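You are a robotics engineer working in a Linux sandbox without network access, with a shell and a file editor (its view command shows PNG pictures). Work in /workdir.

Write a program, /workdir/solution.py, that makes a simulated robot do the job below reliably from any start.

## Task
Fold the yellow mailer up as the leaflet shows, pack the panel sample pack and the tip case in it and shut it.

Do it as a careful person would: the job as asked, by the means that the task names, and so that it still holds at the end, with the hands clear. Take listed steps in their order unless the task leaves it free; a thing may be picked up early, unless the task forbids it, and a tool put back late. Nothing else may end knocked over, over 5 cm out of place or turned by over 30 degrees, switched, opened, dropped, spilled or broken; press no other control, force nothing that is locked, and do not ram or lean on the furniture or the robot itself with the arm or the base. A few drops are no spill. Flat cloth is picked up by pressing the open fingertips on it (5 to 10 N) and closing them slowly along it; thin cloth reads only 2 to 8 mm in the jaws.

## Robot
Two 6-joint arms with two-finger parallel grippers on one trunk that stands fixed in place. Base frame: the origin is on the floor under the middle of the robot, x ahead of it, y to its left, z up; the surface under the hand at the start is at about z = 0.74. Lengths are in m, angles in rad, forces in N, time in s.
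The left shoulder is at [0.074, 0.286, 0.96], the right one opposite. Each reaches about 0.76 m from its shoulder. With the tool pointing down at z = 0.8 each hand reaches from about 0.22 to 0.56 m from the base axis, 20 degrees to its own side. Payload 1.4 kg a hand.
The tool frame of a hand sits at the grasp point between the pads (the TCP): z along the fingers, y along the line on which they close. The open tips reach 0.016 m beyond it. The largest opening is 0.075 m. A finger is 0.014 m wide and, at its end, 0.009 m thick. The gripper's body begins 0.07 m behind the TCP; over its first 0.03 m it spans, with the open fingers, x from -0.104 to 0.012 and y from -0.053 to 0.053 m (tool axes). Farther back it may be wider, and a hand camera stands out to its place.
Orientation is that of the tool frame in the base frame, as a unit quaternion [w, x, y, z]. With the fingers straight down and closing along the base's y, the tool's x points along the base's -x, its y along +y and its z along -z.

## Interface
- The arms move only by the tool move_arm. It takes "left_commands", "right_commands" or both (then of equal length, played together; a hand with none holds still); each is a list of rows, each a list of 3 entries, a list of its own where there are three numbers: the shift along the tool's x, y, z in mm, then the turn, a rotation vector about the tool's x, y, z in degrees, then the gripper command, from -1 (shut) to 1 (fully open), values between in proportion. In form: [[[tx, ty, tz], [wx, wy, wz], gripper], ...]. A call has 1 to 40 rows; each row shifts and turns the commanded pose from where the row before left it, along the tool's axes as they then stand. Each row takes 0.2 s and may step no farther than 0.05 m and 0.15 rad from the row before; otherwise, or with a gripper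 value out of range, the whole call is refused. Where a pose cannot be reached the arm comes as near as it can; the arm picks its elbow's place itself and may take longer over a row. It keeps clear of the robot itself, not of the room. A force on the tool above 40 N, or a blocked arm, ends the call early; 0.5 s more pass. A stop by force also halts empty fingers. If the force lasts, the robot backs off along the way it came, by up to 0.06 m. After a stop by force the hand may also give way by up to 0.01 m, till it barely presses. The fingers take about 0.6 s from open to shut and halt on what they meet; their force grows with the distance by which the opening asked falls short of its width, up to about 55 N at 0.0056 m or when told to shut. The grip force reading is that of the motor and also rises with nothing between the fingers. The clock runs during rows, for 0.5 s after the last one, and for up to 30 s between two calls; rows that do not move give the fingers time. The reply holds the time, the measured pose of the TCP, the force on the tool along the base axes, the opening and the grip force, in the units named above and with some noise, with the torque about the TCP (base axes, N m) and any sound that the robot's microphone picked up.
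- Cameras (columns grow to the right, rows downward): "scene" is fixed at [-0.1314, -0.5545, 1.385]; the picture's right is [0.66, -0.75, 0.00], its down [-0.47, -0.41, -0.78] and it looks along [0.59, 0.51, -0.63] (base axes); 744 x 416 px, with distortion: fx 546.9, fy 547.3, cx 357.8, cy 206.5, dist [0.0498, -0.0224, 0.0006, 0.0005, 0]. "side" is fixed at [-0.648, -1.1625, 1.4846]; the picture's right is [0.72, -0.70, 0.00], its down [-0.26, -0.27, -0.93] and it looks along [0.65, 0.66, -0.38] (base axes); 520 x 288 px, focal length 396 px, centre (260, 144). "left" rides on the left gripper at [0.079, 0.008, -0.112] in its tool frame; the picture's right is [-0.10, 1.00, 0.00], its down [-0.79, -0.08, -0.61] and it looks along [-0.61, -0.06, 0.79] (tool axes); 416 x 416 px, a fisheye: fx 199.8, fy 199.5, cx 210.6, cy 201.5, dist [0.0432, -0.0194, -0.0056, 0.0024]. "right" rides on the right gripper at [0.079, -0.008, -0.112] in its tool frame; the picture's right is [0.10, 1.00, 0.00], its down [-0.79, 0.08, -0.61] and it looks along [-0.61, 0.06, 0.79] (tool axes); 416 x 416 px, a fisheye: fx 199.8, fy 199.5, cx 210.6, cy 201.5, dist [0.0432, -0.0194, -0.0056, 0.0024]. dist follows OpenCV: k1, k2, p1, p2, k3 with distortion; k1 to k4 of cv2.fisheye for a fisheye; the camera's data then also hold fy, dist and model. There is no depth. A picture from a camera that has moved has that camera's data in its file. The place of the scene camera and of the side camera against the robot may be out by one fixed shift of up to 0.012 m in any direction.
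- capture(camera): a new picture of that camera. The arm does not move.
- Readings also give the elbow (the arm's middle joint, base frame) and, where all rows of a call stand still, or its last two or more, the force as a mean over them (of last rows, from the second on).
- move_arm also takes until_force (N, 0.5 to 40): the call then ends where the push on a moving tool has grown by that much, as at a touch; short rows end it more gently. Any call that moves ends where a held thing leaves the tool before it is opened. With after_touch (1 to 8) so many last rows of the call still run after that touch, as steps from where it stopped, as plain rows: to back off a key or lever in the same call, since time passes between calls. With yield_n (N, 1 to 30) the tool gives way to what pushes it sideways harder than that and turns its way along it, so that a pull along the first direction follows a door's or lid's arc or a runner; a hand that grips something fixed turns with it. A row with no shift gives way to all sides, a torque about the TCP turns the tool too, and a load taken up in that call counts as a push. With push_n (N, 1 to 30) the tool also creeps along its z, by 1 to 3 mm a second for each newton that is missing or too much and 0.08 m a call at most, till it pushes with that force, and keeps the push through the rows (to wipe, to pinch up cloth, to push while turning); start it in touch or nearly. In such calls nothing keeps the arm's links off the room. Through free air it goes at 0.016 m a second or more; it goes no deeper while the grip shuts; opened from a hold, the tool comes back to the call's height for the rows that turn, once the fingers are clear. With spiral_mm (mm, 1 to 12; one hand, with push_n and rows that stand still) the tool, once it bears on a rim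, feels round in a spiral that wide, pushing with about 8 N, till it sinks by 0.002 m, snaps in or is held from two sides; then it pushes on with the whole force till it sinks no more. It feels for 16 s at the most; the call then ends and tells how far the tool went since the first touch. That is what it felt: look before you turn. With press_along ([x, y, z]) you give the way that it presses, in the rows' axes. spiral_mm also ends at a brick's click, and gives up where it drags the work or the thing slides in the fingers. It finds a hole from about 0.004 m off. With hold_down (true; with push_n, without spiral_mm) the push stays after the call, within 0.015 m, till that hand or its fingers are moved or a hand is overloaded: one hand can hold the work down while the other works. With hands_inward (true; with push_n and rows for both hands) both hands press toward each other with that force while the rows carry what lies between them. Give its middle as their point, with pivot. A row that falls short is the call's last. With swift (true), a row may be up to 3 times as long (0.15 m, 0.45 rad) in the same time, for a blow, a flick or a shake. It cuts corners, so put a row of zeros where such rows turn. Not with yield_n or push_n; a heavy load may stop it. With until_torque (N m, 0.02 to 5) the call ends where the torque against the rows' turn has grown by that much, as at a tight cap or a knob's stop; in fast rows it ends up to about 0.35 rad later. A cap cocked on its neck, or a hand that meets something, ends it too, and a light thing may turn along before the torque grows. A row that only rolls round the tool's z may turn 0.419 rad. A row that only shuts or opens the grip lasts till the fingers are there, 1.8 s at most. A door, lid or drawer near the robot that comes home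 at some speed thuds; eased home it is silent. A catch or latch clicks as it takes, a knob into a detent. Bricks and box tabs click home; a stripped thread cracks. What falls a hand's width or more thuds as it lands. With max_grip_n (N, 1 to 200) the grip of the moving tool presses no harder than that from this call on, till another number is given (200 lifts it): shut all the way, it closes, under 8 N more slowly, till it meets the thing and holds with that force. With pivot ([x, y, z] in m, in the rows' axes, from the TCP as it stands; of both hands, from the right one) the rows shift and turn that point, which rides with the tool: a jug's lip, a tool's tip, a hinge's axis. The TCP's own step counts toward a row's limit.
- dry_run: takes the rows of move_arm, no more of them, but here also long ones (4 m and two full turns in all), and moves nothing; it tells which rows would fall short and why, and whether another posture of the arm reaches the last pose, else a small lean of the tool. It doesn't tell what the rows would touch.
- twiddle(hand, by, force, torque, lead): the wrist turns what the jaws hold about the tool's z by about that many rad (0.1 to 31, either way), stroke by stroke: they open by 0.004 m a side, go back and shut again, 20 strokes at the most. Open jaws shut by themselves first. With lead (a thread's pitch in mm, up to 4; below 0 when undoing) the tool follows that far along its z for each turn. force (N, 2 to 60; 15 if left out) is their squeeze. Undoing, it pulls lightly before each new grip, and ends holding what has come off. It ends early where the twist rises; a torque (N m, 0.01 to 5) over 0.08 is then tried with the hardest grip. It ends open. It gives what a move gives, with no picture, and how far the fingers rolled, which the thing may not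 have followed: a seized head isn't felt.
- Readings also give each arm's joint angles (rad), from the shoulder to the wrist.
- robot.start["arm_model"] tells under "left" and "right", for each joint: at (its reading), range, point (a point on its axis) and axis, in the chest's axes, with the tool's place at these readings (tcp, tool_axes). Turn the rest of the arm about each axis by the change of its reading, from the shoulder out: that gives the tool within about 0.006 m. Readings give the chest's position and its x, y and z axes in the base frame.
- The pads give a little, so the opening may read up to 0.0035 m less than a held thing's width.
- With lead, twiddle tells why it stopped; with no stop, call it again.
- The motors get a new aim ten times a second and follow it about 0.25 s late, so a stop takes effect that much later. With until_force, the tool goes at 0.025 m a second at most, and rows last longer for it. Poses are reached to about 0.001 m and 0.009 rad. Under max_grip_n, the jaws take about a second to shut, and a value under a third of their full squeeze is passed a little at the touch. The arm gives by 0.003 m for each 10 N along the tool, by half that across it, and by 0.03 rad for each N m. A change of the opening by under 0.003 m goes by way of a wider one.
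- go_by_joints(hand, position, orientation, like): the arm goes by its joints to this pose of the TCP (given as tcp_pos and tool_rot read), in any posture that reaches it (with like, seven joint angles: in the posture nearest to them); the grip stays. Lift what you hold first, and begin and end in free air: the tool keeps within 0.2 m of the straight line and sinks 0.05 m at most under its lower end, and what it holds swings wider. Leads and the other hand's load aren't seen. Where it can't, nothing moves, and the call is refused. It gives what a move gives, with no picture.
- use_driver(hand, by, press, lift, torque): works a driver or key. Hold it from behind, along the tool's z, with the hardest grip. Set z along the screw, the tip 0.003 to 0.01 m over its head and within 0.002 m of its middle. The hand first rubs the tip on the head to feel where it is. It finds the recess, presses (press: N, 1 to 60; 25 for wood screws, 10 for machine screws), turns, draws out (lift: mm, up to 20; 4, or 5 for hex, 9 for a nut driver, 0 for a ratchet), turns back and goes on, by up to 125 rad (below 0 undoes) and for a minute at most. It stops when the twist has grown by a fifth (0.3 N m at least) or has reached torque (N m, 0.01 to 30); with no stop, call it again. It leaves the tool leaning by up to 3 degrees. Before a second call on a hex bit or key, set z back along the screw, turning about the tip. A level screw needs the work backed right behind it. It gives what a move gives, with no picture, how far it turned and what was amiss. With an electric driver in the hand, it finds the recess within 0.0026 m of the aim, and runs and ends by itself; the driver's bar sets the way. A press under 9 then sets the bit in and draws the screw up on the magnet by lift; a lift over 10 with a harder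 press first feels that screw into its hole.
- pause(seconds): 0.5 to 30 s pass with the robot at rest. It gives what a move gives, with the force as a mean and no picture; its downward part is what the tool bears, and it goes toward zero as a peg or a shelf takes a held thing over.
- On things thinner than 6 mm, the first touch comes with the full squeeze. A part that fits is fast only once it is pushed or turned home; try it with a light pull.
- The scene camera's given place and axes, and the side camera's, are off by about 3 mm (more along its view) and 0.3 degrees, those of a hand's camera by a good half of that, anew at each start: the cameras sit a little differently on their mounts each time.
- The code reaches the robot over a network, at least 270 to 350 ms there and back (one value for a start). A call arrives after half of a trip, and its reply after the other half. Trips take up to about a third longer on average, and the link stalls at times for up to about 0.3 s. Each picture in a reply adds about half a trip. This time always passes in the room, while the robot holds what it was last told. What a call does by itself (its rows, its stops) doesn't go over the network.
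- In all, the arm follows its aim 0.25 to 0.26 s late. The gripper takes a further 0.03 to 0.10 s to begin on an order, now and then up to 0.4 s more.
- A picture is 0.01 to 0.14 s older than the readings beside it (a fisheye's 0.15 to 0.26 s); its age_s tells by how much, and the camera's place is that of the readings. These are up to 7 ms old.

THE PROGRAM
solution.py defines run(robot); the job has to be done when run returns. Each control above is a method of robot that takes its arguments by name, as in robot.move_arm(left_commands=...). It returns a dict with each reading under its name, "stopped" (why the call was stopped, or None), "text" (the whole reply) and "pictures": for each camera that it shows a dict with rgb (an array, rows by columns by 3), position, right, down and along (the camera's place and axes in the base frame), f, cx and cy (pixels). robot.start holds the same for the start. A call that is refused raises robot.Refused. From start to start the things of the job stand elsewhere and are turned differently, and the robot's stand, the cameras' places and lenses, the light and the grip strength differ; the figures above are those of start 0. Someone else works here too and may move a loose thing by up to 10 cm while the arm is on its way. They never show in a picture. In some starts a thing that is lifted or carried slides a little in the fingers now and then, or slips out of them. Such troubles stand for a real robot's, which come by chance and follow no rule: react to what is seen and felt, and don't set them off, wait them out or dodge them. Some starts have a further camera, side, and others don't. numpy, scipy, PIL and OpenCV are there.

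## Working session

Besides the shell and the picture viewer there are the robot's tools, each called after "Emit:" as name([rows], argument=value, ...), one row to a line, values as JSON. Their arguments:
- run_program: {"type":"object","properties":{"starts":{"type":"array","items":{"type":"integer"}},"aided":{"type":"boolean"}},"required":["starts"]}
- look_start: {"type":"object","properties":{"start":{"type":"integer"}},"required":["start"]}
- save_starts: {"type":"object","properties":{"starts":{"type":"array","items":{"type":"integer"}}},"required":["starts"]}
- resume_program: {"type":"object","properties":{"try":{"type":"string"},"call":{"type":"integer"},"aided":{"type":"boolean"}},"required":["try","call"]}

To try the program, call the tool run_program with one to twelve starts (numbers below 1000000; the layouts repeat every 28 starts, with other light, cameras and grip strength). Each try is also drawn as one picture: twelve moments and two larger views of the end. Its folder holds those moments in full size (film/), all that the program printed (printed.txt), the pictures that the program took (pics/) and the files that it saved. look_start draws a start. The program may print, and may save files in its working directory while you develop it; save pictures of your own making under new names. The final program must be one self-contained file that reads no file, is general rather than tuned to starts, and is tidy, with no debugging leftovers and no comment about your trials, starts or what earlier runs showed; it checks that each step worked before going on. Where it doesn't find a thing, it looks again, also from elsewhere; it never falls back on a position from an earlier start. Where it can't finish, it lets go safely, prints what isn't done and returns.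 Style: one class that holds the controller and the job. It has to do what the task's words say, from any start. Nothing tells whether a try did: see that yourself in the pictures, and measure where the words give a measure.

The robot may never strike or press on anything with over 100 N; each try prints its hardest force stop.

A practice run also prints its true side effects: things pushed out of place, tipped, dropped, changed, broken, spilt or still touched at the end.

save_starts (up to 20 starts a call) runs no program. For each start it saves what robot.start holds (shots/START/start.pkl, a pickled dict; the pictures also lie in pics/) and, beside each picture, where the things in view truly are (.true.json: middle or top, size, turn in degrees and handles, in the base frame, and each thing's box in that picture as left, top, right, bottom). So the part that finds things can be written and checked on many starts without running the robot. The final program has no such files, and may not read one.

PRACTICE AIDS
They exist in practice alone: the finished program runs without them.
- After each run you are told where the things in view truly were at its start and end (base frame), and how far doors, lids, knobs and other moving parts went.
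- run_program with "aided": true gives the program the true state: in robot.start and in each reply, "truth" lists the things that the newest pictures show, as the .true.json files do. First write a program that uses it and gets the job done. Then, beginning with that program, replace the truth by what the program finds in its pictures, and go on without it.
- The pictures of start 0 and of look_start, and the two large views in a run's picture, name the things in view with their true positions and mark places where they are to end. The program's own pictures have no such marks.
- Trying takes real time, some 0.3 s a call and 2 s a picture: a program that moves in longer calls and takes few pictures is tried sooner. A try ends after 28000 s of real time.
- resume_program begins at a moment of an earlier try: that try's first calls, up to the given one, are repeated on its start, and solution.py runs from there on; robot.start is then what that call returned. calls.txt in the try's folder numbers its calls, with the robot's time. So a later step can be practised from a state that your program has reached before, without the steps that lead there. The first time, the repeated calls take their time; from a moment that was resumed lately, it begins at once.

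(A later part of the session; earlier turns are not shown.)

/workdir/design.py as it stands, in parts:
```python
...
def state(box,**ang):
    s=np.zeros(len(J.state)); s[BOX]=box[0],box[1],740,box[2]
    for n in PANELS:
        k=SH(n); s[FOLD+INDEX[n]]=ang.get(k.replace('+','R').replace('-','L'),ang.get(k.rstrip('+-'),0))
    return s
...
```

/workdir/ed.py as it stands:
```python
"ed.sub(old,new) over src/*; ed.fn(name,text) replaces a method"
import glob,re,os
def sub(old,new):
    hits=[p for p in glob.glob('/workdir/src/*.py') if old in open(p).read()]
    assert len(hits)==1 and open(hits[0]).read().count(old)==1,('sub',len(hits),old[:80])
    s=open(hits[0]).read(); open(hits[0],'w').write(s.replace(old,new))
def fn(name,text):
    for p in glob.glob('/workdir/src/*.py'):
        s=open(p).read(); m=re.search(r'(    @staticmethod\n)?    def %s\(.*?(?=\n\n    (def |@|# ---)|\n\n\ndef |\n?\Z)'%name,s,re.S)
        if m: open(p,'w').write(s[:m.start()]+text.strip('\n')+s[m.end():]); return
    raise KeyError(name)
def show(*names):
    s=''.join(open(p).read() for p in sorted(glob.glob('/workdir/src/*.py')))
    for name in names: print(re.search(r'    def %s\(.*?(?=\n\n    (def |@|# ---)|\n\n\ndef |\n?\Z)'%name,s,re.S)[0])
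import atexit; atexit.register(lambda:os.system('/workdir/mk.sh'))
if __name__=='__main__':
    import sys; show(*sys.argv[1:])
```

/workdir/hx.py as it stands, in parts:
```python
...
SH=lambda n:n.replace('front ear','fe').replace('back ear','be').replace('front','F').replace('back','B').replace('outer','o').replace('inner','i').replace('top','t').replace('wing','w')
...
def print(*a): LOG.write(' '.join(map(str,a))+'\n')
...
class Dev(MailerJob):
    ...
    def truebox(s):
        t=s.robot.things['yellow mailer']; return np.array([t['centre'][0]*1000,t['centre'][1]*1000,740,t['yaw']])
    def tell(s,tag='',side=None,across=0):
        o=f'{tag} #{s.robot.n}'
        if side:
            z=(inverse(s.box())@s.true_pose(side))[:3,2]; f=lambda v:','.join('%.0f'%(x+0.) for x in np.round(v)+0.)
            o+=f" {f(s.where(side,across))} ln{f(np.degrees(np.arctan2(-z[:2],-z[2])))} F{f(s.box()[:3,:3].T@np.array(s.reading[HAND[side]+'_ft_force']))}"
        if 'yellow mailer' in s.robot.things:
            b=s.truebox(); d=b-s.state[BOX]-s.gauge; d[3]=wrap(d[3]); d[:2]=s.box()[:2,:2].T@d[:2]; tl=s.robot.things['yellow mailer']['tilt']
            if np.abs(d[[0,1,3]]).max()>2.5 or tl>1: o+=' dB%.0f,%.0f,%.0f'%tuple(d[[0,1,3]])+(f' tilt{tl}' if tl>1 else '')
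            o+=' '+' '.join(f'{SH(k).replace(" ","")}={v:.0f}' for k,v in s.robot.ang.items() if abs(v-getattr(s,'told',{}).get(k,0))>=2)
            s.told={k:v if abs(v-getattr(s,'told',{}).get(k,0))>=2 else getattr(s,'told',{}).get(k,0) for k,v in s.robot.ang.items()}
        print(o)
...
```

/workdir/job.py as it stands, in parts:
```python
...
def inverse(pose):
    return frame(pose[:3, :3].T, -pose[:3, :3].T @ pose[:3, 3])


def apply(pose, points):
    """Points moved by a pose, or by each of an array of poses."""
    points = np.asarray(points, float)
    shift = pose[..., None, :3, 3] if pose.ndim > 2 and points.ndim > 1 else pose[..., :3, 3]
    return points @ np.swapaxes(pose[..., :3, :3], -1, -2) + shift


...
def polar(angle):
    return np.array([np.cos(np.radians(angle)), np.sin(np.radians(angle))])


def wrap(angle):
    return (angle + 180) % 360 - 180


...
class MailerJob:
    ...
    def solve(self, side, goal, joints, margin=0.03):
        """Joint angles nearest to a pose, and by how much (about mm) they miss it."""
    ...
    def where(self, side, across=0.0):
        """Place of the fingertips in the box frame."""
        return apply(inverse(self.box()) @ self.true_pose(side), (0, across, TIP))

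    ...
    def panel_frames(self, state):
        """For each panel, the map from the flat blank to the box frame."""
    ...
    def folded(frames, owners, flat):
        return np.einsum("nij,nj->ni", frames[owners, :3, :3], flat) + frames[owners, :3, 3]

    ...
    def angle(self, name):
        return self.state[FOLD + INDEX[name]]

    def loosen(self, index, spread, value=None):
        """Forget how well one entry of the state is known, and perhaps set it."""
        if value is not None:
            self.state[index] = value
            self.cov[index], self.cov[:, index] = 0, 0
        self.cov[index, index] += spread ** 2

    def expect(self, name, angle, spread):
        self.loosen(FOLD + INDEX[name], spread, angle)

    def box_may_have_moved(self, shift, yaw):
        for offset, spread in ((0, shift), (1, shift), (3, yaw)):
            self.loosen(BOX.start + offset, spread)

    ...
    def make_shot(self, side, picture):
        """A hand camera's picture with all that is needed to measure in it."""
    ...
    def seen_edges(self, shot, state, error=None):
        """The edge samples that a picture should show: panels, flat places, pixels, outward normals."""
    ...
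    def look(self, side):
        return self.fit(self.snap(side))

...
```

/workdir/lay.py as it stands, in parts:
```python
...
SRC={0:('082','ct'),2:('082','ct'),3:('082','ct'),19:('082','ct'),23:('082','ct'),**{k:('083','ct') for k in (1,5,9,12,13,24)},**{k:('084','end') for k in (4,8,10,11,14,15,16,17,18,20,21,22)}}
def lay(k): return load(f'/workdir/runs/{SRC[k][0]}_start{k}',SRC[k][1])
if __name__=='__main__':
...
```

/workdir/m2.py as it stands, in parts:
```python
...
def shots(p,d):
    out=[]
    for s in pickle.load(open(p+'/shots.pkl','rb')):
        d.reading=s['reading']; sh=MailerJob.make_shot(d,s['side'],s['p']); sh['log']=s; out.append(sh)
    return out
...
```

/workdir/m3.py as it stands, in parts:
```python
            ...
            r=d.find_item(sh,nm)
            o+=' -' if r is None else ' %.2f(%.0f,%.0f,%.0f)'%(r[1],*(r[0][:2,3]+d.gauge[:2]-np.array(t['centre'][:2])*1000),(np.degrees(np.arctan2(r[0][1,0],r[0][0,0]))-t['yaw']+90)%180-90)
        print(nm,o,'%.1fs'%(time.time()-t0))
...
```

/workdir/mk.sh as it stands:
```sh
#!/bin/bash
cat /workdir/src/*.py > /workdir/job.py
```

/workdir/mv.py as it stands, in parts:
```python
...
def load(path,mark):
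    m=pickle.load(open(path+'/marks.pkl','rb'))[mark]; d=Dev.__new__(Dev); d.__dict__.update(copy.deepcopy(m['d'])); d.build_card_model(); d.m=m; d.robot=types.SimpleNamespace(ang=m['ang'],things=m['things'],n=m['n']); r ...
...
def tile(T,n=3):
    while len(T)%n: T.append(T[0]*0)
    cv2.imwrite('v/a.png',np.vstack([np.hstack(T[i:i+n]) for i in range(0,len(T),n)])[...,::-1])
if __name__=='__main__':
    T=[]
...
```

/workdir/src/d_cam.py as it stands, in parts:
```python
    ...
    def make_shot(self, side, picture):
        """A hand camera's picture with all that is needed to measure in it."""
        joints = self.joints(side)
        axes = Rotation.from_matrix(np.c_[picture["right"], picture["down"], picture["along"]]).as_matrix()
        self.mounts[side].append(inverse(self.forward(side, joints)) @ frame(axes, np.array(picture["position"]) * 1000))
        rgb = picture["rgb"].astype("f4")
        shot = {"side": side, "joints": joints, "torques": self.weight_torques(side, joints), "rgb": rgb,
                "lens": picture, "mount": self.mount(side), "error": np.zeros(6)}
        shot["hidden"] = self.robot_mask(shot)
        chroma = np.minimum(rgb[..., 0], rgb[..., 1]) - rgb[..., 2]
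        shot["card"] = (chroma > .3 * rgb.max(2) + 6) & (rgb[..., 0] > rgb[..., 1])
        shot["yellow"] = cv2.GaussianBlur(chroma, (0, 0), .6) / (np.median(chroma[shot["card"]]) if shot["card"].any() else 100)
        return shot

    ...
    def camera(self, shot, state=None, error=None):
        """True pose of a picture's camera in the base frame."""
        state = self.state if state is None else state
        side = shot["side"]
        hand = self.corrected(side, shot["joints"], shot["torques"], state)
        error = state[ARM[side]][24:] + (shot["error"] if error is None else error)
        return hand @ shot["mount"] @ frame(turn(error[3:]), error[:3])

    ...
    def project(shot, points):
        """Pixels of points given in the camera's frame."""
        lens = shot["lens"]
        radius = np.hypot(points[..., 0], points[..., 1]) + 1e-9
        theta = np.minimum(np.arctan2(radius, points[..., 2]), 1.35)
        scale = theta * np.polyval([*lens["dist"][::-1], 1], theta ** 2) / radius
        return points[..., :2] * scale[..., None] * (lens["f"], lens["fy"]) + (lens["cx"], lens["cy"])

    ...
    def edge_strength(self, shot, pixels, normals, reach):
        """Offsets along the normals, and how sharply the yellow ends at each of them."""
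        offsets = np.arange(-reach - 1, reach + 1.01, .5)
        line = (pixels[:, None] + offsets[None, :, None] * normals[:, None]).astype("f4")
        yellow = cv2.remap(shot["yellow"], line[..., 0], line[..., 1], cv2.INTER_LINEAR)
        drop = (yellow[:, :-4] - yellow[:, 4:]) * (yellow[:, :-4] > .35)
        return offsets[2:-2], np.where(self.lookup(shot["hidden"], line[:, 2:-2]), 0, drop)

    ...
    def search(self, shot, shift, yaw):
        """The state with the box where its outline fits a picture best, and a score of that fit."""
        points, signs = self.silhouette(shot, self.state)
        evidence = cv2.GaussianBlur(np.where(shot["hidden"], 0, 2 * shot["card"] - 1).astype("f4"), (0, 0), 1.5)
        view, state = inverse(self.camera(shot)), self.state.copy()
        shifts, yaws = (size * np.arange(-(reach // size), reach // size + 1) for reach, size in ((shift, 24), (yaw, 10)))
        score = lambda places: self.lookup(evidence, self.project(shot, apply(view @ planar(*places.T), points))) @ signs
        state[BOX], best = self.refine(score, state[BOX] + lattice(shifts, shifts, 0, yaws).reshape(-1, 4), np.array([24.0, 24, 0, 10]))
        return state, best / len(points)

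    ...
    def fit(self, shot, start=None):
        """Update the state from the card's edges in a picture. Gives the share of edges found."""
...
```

View /workdir/v/a.png

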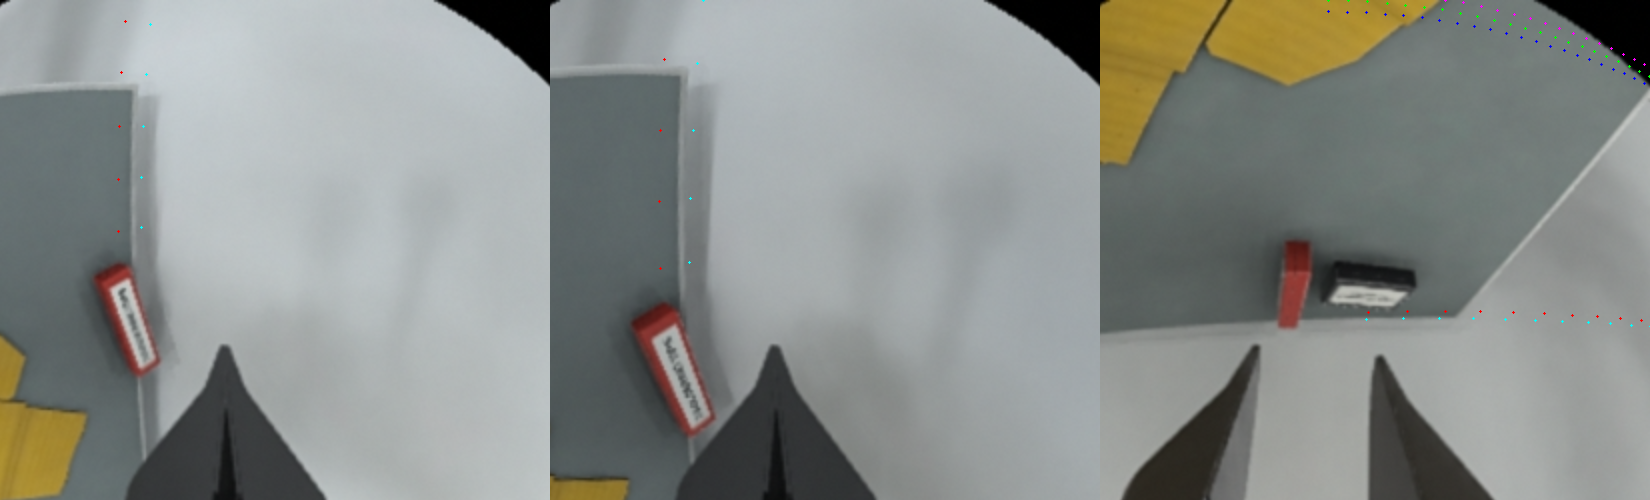

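```bash
cd /workdir && export MALLOC_TRIM_THRESHOLD_=1000000000 MALLOC_MMAP_THRESHOLD_=1000000000 OPENBLAS_NUM_THREADS=1; cat > pe.py <<'E'
"offline test of look on recorded shots: pe.py RUNDIR.. [-n call ...]"
from mv import *
class P(Dev):
    def snap(s,side): s.last=MailerJob.make_shot(s,side,s.pic); return s.last
    def mark(s,*a): pass
def setup(r):
    d0=load('/workdir/runs/'+r,'end'); d=P.__new__(P); d.__dict__.update(d0.__dict__); return d,pickle.load(open(f'/workdir/runs/{r}/shots.pkl','rb'))
def put(d,s):
    d.reading,d.state,d.cov,d.mounts,d.holding,d.items,d.pic=s['reading'],s['state'].copy(),s['cov'].copy(),copy.deepcopy(s['mounts']),dict(s['holding']),dict(s['items']),s['p']
def err(d,s):
    t=s['things']['yellow mailer']; b=np.array([t['centre'][0]*1000,t['centre'][1]*1000,740,t['yaw']])-s['gauge']-d.state[BOX]; b[3]=wrap(b[3]); b[:2]=d.box()[:2,:2].T@b[:2]
    return b,{k:v-d.angle(k) for k,v in s['ang'].items()},t['tilt']
def overlay(d,sh,tag='',k=1.0):
    im=cv2.resize(sh['rgb'].astype('u1'),None,fx=k,fy=k)
    try:
        for p in d.seen_edges(sh,d.state,sh['error'])[2]: cv2.circle(im,np.int32((p+.5)*k),1,(255,0,255),-1)
    except Exception as e: pass
    cv2.putText(im,tag,(5,20),0,.6,(0,255,255),2); return im
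if __name__=='__main__':
    a=sys.argv[1:]; ns=[]
    if '-n' in a: ns=list(map(int,a[a.index('-n')+1:])); a=a[:a.index('-n')]
    T=[]
    for r in a:
        d,S=setup(r); bad=tot=0; t0=time.process_time()
        for s in S:
            if 'look' not in s['by'] or (ns and s['n'] not in ns): continue
            put(d,s); b0,a0,_=err(d,s); q=MailerJob.look(d,s['side']); b,an,tl=err(d,s); tot+=1
            sd={k:np.sqrt(d.cov[FOLD+INDEX[k],FOLD+INDEX[k]]) for k in an}
            off={k:v for k,v in an.items() if abs(v)>5 and (abs(v)>9 or sd[k]<3)}
            if ns: T.append(overlay(d,d.last,str(s['n'])))
            if off or np.hypot(*b[:2])>6 or abs(b[3])>2.5 or q<.6 or ns:
                bad+=1; by=[x for x in s['by'] if x not in('look','watch','snap','act','achieve','run','go','take')]
                print(s['n'],by[-1],'q%.2f'%q,'box %.0f,%.0f,%.0f'%tuple(b[[0,1,3]]),'(%.0f,%.0f,%.0f)'%tuple(b0[[0,1,3]]),f'tilt{tl}'*(tl>2),*['%s %.0f(%.0f)'%(SH(k).replace(' ',''),v,a0[k]) for k,v in off.items()])
        print(r,bad,'of',tot,'cpu %.1f'%((time.process_time()-t0)/tot))
    if ns: tile(T,4)
E
(python3 pe.py 083_start12 > /tmp/a.txt & python3 pe.py 083_start24 > /tmp/b.txt; wait; cat /tmp/a.txt /tmp/b.txt)
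```

```text
151 let_go q0.97 box 7,18,-2 (4,26,5) 
166 grip_front q0.91 box 2,6,-1 (4,13,2) 
223 placed q0.71 box -0,4,-1 (2,4,-1)  lid 6(7)
232 let_go q0.97 box -1,10,0 (-2,12,2) 
283 push_ear q0.73 box 2,-4,-1 (2,-5,-1)  be- -9(-9)
338 push_ear q0.78 box -1,-2,-0 (-2,-3,0)  be+ -12(-12)
528 pack q0.70 box -3,6,-0 (-4,8,-5) 
553 pack q0.65 box -2,-13,-1 (-6,-13,-13) tilt3 tuck 41(41)
600 approach q0.70 box -0,2,-1 (-0,2,0)  tuck -15(-15)
621 let_go q0.75 box 1,4,0 (2,5,-3)  tuck -7(-7)
679 shut_lid q0.66 box -1,6,0 (-2,9,0)  lid 6(11) tuck -13(-13)
083_start12 11 of 78 cpu 0.3
102 lever_front q1.00 box -1,-7,1 (-1,-10,1) 
205 placed q0.75 box -1,3,0 (0,3,-0)  F 12(12)
214 let_go q0.98 box -3,10,1 (-3,12,1) 
264 push_ear q0.72 box 2,-4,0 (2,-5,0)  be- -12(-12)
318 push_ear q0.78 box -0,-3,-0 (-0,-3,-1)  be+ -12(-12)
342 push_ear q0.75 box -3,6,1 (-3,8,2) 
359 grip_back_ear q0.90 box 3,5,-1 (4,7,3) 
391 roll_side q0.74 box 1,-0,-0 (1,1,-3)  fe+ -7(-7)
596 approach q0.91 box -1,0,0 (-1,0,0)  w+ -6(-6)
607 fold_wing q0.92 box 6,2,-0 (9,3,-1) 
642 shut_lid q0.13 box -4,48,4 (-4,48,4)  lid -38(-38) tuck -29(-29)
646 approach q0.74 box 15,6,-1 (16,7,1)  lid 6(9) tuck -6(-6)
651 let_go q0.69 box 17,18,-0 (23,21,0)  lid -12(-10) tuck -6(-6)
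655 approach q0.65 box 18,5,-1 (21,7,2)  lid 12(12)
660 let_go q0.69 box 20,13,-0 (26,16,0)  lid -13(-12)
083_start24 15 of 75 cpu 0.3
```

```bash
cd /workdir && export MALLOC_TRIM_THRESHOLD_=1000000000 MALLOC_MMAP_THRESHOLD_=1000000000 OPENBLAS_NUM_THREADS=1; cat > q.py <<'E'
from pe import *
d,S=setup('083_start12'); T=[]
L=[s for s in S if 'look' in s['by']]
for s in L[5::4][:20]:
    put(d,s); MailerJob.look(d,s['side']); T.append(overlay(d,d.last,str(s['n'])+' '+[x for x in s['by'] if x not in('look','watch','snap','approach')][-1],.9))
tile(T,5)
E
python3 q.py
```

```text
(no output)
```

View /workdir/v/a.png

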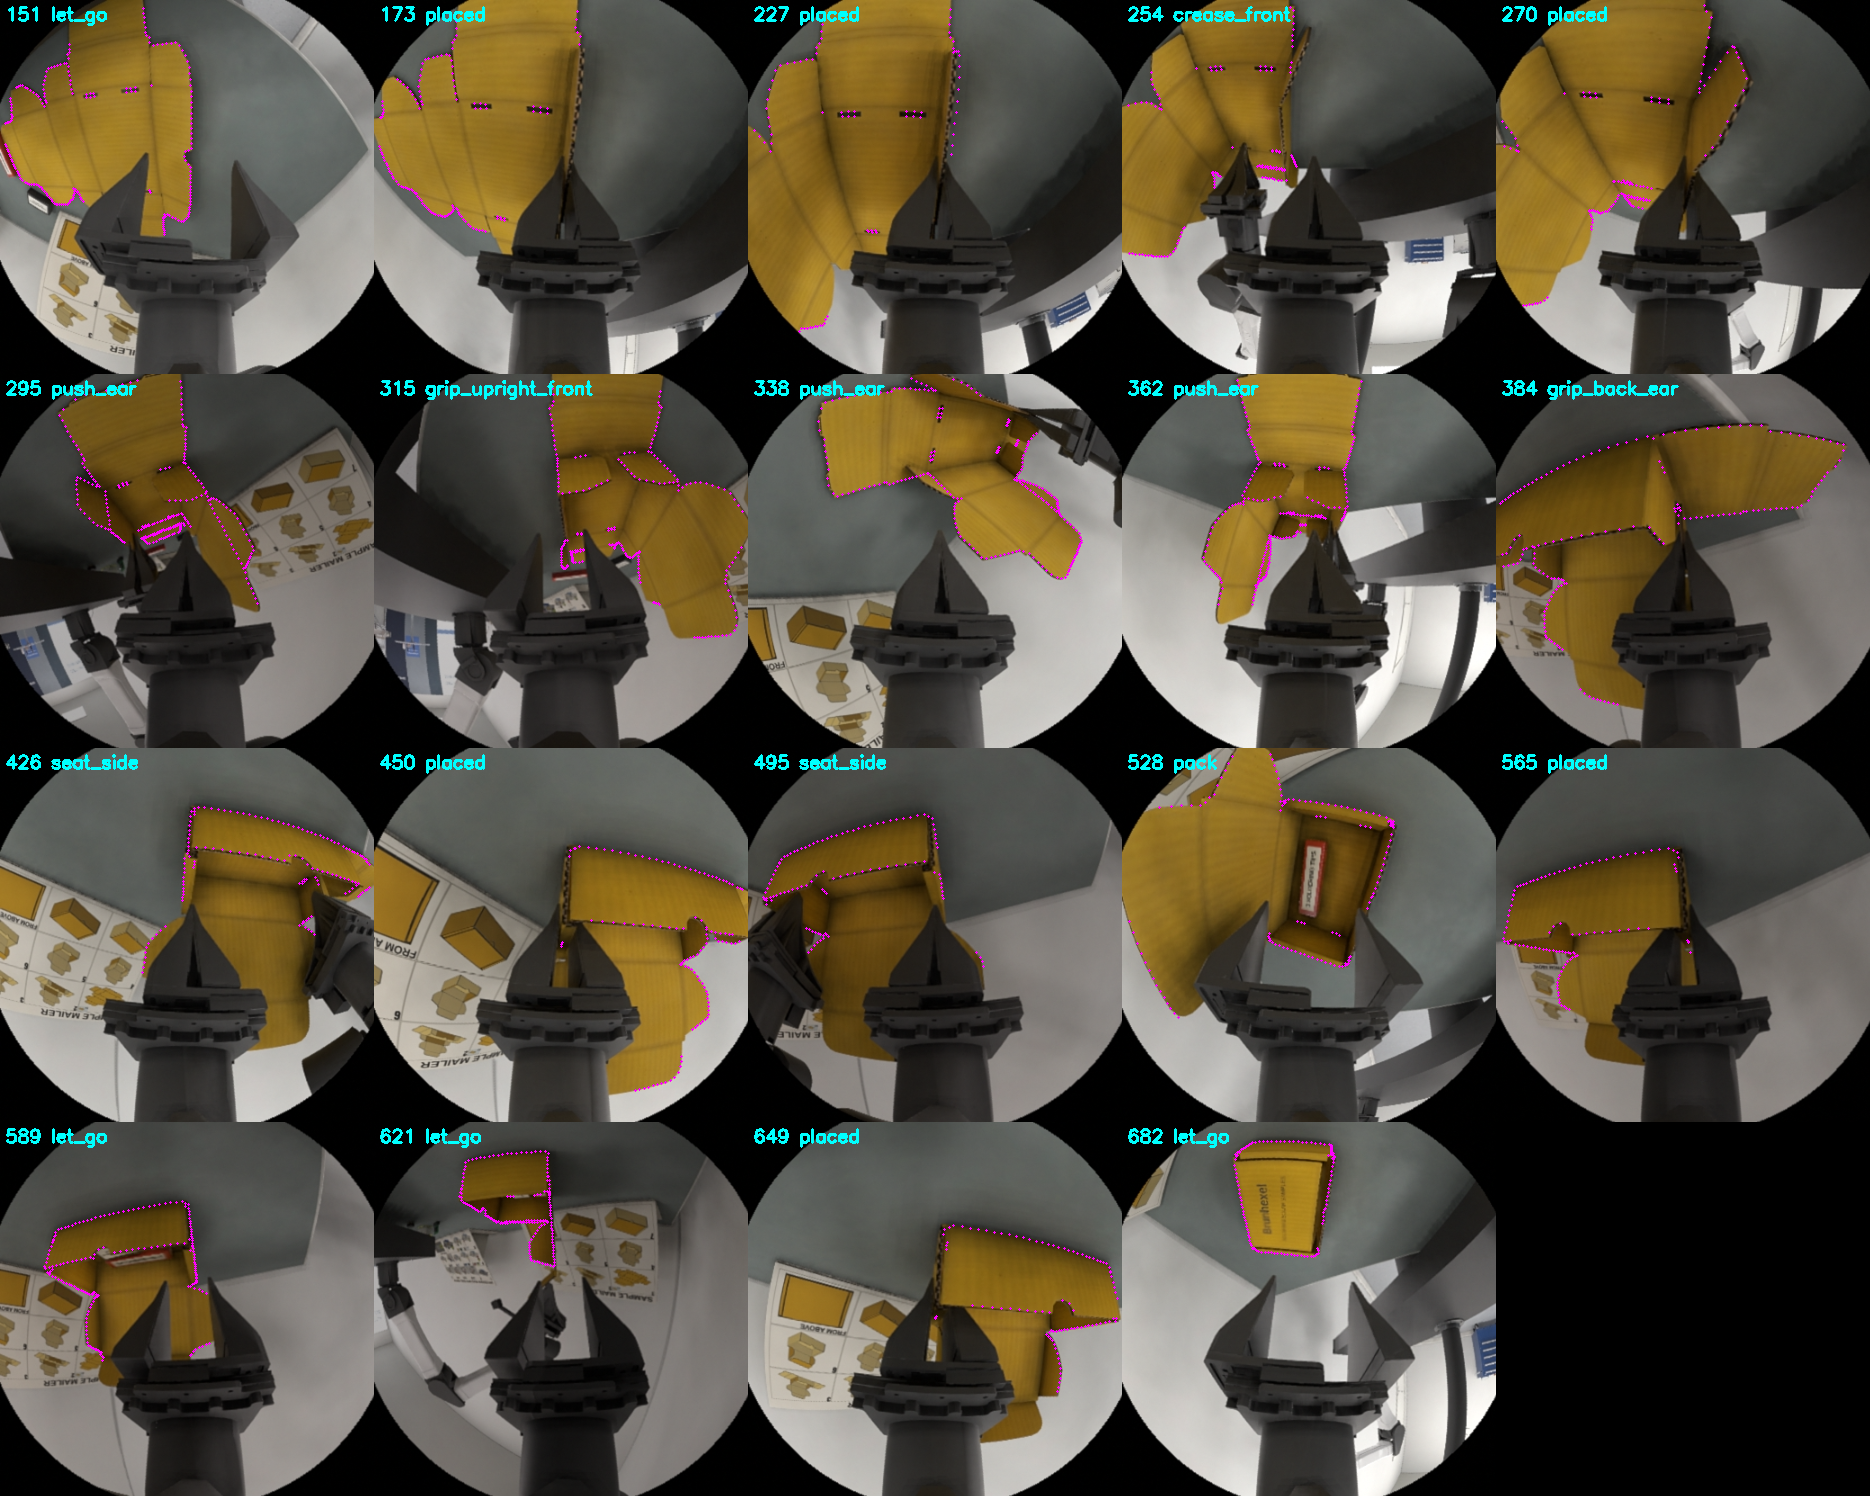

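```bash
cd /workdir && export MALLOC_TRIM_THRESHOLD_=1000000000 MALLOC_MMAP_THRESHOLD_=1000000000 OPENBLAS_NUM_THREADS=1; cp -r src old/src_1500; python3 - <<'E'
from ed import *
open('src/d_cam.py','a').write('''
    def outline(self, shot, state):
        """The pixels that the card would cover."""
        points = self.folded(self.panel_frames(state), self.edge_owner, self.edge_point)
        pixels = np.int32(4 * self.project(shot, apply(inverse(self.camera(shot, state)) @ self.box(state), points)))
        mask = np.zeros(shot["card"].shape, "u1")
        for index in range(len(PANELS)):
            cv2.fillPoly(mask, [pixels[(self.edge_owner == index) & ~self.edge_slot]], 1, shift=2)
        return mask > 0

    def agreement(self, shot, state):
        """How well a state explains a picture: card where there should be card, and edges where there should be edges."""
        pixels, normals = self.seen_edges(shot, state)[2:]
        edges = np.clip(self.edge_strength(shot, pixels, normals, 2)[1].max(1), 0, .25) * 4 - .5 if len(pixels) else 0
        return np.sum(edges) / 2 + shot["evidence"][self.outline(shot, state)].sum() / 40

    def misfit(self, shot):
        """The share of the card's outline and of the card seen there that is not covered by the other."""
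        mask, square = self.outline(shot, self.state), np.ones((5, 5))
        labels = ndimage.label(shot["evidence"] > 0)[0]
        seen = np.isin(labels, np.flatnonzero(np.bincount(labels[mask], minlength=1) > 300)) & (labels > 0)
        wrong = ndimage.binary_opening(mask & (shot["evidence"] < 0) | seen & ~mask, square)
        return wrong.sum() / max((mask & (shot["evidence"] != 0)).sum(), 1), seen.sum()

    def scan(self, shot, name):
        """Try a crease at every angle, and take one that explains the picture clearly better."""
        angles, scores, state = np.r_[self.angle(name), -21:130:7], [], self.state.copy()
        for state[FOLD + INDEX[name]] in angles:
            scores.append(self.agreement(shot, state))
        if max(scores) > scores[0] + 4:
            self.expect(name, angles[np.argmax(scores)], 6)

    def match(self, shot, touched=()):
        """Update the state from a picture, trying whether the box has moved or creases stand otherwise than expected."""
        prior, results = (self.state, self.cov), []
        for shift, yaw, names, handicap in ((0, 0, (), 0), (24, 10, touched, 5), (130, 40, self.loose_creases(), 20)):
            self.state, self.cov = prior[0].copy(), prior[1].copy()
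            for _ in range(2 * (shift > 0)):
                self.state = self.search(shot, shift, yaw)[0]
                for name in names:
                    self.scan(shot, name)
            self.box_may_have_moved(min(shift, 8), min(yaw, 4))
            expected, information = self.state.copy(), np.linalg.inv(self.cov)
            found = self.fit(shot)
            surprise = np.delete(self.state - expected, SHOT) @ np.delete(np.delete(information, SHOT, 0), SHOT, 1) @ np.delete(self.state - expected, SHOT)
            results.append((self.agreement(shot, self.state) - handicap - surprise / 2 - 1e3 * (found <= .5), self.misfit(shot), self.state, self.cov))
            score, (wrong, seen), self.state, self.cov = max(results, key=lambda result: result[0])
            if len(results) > 1 and found > .5 and wrong < .03 or len(results) == 1 and surprise < 6 and wrong < .01 and found > .6:
                break
        self.why = [(round(r[0]), round(r[1][0], 3)) for r in results]
        return wrong

    def loose_creases(self):
        return [name for name in list(PANELS)[1:] if not any(name.endswith(END[side]) and "wing" not in name for side in self.locked)]
''')
sub('''        shot["yellow"] = ''','''        plain = (rgb.min(2) > .45 * rgb.max(2)) & (rgb.max(2) > 45)
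        shot["evidence"] = np.where(shot["hidden"], 0, np.where(shot["card"], 1, -1 * plain)).astype("f4")
        shot["yellow"] = ''')
sub('''cv2.GaussianBlur(np.where(shot["hidden"], 0, 2 * shot["card"] - 1).astype("f4"), (0, 0), 1.5)''','''cv2.GaussianBlur(shot["evidence"], (0, 0), 1.5)''')
fn('look','''
    def look(self, side, touched=()):
        return self.match(self.snap(side), touched)
''')
s=open('pe.py').read()
s=s.replace("def put(d,s):\n","def put(d,s):\n    d.locked={k for k in HAND if s['ang'].get('top'+END[k],0)>80}\n")
s=s.replace("def err(d,s):","""    if not hasattr(d,'c0'):
        c=d.marks0['ct']['d']['cov']; d.c0=c-c[:,BOX]@np.linalg.solve(c[BOX,BOX],c[BOX])
    d.cov[:60]=0; d.cov[:,:60]=0; d.cov[:60,:60]=d.c0[:60,:60]; d.cov[68]=0; d.cov[:,68]=0; d.cov[68,68]=.5
    d.touched=[k for k in PANELS if d.cov[FOLD+INDEX[k],FOLD+INDEX[k]]>9]
    for k in d.loose_creases(): d.loosen(FOLD+INDEX[k],2)
def err(d,s):""")
s=s.replace("d.__dict__.update(d0.__dict__);","d.__dict__.update(d0.__dict__); d.marks0=pickle.load(open(f'/workdir/runs/{r}/marks.pkl','rb'));")
s=s.replace("put(d,s); b0,a0,_=err(d,s); q=MailerJob.look(d,s['side'])","put(d,s); disturb(d); b0,a0,_=err(d,s); q=MailerJob.look(d,s['side'],d.touched)")
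s=s.replace("or q<.6","or q>.03").replace("'q%.2f'%q","d.why")
s=s.replace("if __name__","""rng=np.random.default_rng(1)
def disturb(d):
    m=os.environ.get('D')
    if m=='box': d.state[BOX]+=np.r_[rng.uniform(10,100)*polar(rng.uniform(0,360)),0,rng.uniform(-20,20)]
    if m=='ang':
        for k in d.touched: d.state[FOLD+INDEX[k]]+=rng.choice([-1,1])*rng.uniform(15,60)
if __name__""")
open('pe.py','w').write(s)
E
(python3 pe.py 083_start12 > /tmp/a.txt & python3 pe.py 083_start24 > /tmp/b.txt; wait; cat /tmp/a.txt /tmp/b.txt)
```

```text
223 placed [(1189, np.float64(0.03)), (81, np.float64(0.094)), (53, np.float64(0.111))] box -2,4,-1 (2,4,-1)  lid 6(7)
298 approach [(498, np.float64(0.032)), (494, np.float64(0.032)), (479, np.float64(0.032))] box -1,2,-0 (-0,1,0) 
338 push_ear [(845, np.float64(0.005))] box -0,-1,-0 (-2,-3,0)  be+ -12(-12)
454 approach [(477, np.float64(0.054)), (471, np.float64(0.055)), (458, np.float64(0.053))] box -1,1,-0 (-1,0,0) 
517 approach [(1116, np.float64(0.06)), (1112, np.float64(0.06)), (-471, np.float64(1.036))] box -1,0,0 (0,0,0) 
528 pack [(1105, np.float64(0.039)), (1106, np.float64(0.039)), (1090, np.float64(0.039))] box -2,-0,0 (-4,8,-5) 
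542 approach [(490, np.float64(0.135)), (485, np.float64(0.136)), (-687, np.float64(0.527))] box -1,-0,0 (0,0,0) 
553 pack [(410, np.float64(0.23)), (422, np.float64(0.229)), (508, np.float64(0.128))] box -3,-3,0 (-6,-13,-13) tilt3
558 approach [(561, np.float64(0.076)), (557, np.float64(0.076)), (542, np.float64(0.076))] box 2,-2,-0 (0,0,0) 
589 let_go [(442, np.float64(0.04)), (436, np.float64(0.04)), (422, np.float64(0.04))] box -0,-1,0 (0,0,0) 
592 approach [(177, np.float64(0.117)), (172, np.float64(0.118)), (157, np.float64(0.118))] box -0,0,-0 (0,0,0) 
600 approach [(337, np.float64(0.126)), (-728, np.float64(0.232)), (-743, np.float64(0.325))] box -1,2,-1 (-0,2,0)  tuck -15(-15)
617 fold_tuck [(314, np.float64(0.113)), (309, np.float64(0.113)), (295, np.float64(0.113))] box -1,-3,-0 (2,-3,1) 
621 let_go [(205, np.float64(0.022)), (202, np.float64(0.02))] box 0,3,-0 (2,5,-3)  tuck -7(-7)
625 approach [(565, np.float64(0.051)), (560, np.float64(0.051)), (545, np.float64(0.051))] box -1,0,-1 (0,0,0) 
654 let_go [(438, np.float64(0.049)), (433, np.float64(0.049)), (418, np.float64(0.049))] box -0,0,-1 (0,0,0) 
657 approach [(227, np.float64(0.069)), (222, np.float64(0.069)), (208, np.float64(0.069))] box -0,-1,-1 (0,0,0) 
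679 shut_lid [(522, np.float64(0.0))] box -1,2,0 (-2,9,0)  lid 6(11) tuck -13(-13)
083_start12 18 of 78 cpu 1.5
264 push_ear [(851, np.float64(0.002))] box 2,-2,0 (2,-5,0)  be- -12(-12)
318 push_ear [(881, np.float64(0.003))] box -1,-1,0 (-0,-3,-1)  be+ -12(-12)
391 roll_side [(623, np.float64(0.0)), (618, np.float64(0.0))] box 0,-2,-0 (1,1,-3)  fe+ -7(-7)
479 approach [(928, np.float64(0.061)), (923, np.float64(0.061)), (-677, np.float64(1.624))] box -2,-1,0 (0,0,0) 
488 pack [(903, np.float64(0.032)), (900, np.float64(0.032)), (885, np.float64(0.032))] box -2,-2,1 (0,1,1) 
503 approach [(813, np.float64(0.112)), (809, np.float64(0.112)), (-591, np.float64(1.071))] box -1,-1,1 (0,0,0) 
514 pack [(839, np.float64(0.073)), (833, np.float64(0.073)), (818, np.float64(0.073))] box -2,-1,0 (-0,-2,0) 
519 approach [(568, np.float64(0.078)), (564, np.float64(0.078)), (549, np.float64(0.078))] box 1,-1,1 (0,0,0) 
528 placed [(577, np.float64(0.07)), (572, np.float64(0.07)), (557, np.float64(0.07))] box -2,-2,0 (-0,1,1) 
532 approach [(89, np.float64(0.006)), (102, np.float64(0.0))] box 11,-19,2 (0,0,0) 
547 placed [(573, np.float64(0.044)), (569, np.float64(0.044)), (554, np.float64(0.044))] box -2,-2,0 (-1,0,0) 
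552 let_go [(469, np.float64(0.084)), (464, np.float64(0.084)), (449, np.float64(0.084))] box 0,0,1 (0,1,0) 
581 fold_tuck [(323, np.float64(0.091)), (301, np.float64(0.137)), (280, np.float64(0.121))] box -1,-1,-0 (3,-1,1) 
589 approach [(566, np.float64(0.043)), (561, np.float64(0.043)), (547, np.float64(0.043))] box -1,-0,0 (0,0,0) 
596 approach [(166, np.float64(0.0))] box -1,1,0 (-1,0,0)  w+ -6(-6)
607 fold_wing [(269, np.float64(0.049)), (267, np.float64(0.049)), (252, np.float64(0.049))] box 2,0,0 (9,3,-1) 
619 approach [(221, np.float64(0.071)), (217, np.float64(0.071)), (202, np.float64(0.071))] box 1,-1,0 (0,0,0) 
642 shut_lid [(-1024, np.float64(0.88)), (425, np.float64(0.059)), (-675, np.float64(0.199))] box 1,-1,0 (-4,48,4) 
646 approach [(468, np.float64(0.067)), (489, np.float64(0.068)), (480, np.float64(0.059))] box -1,-2,0 (16,7,1) 
651 let_go [(293, np.float64(0.094)), (343, np.float64(0.038)), (335, np.float64(0.037))] box 0,1,1 (23,21,0) 
655 approach [(-697, np.float64(0.293)), (422, np.float64(0.177)), (476, np.float64(0.045))] box -0,1,0 (21,7,2)  B -14(0) lid 13(12) tuck -24(1)
660 let_go [(312, np.float64(0.125)), (348, np.float64(0.123)), (339, np.float64(0.121))] box 0,2,1 (26,16,0) 
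083_start24 22 of 75 cpu 1.4
```

```bash
cd /workdir && export MALLOC_TRIM_THRESHOLD_=1000000000 MALLOC_MMAP_THRESHOLD_=1000000000 OPENBLAS_NUM_THREADS=1; sed -i "s/round(r\[1\]\[0\], 3))/round(float(r[1][0]), 3))/" src/d_cam.py; ./mk.sh; python3 pe.py 083_start12 083_start24 -n 223 517 542 553 592 600 617 532 655 552 660 503 >/dev/null
```

```text
(no output)
```

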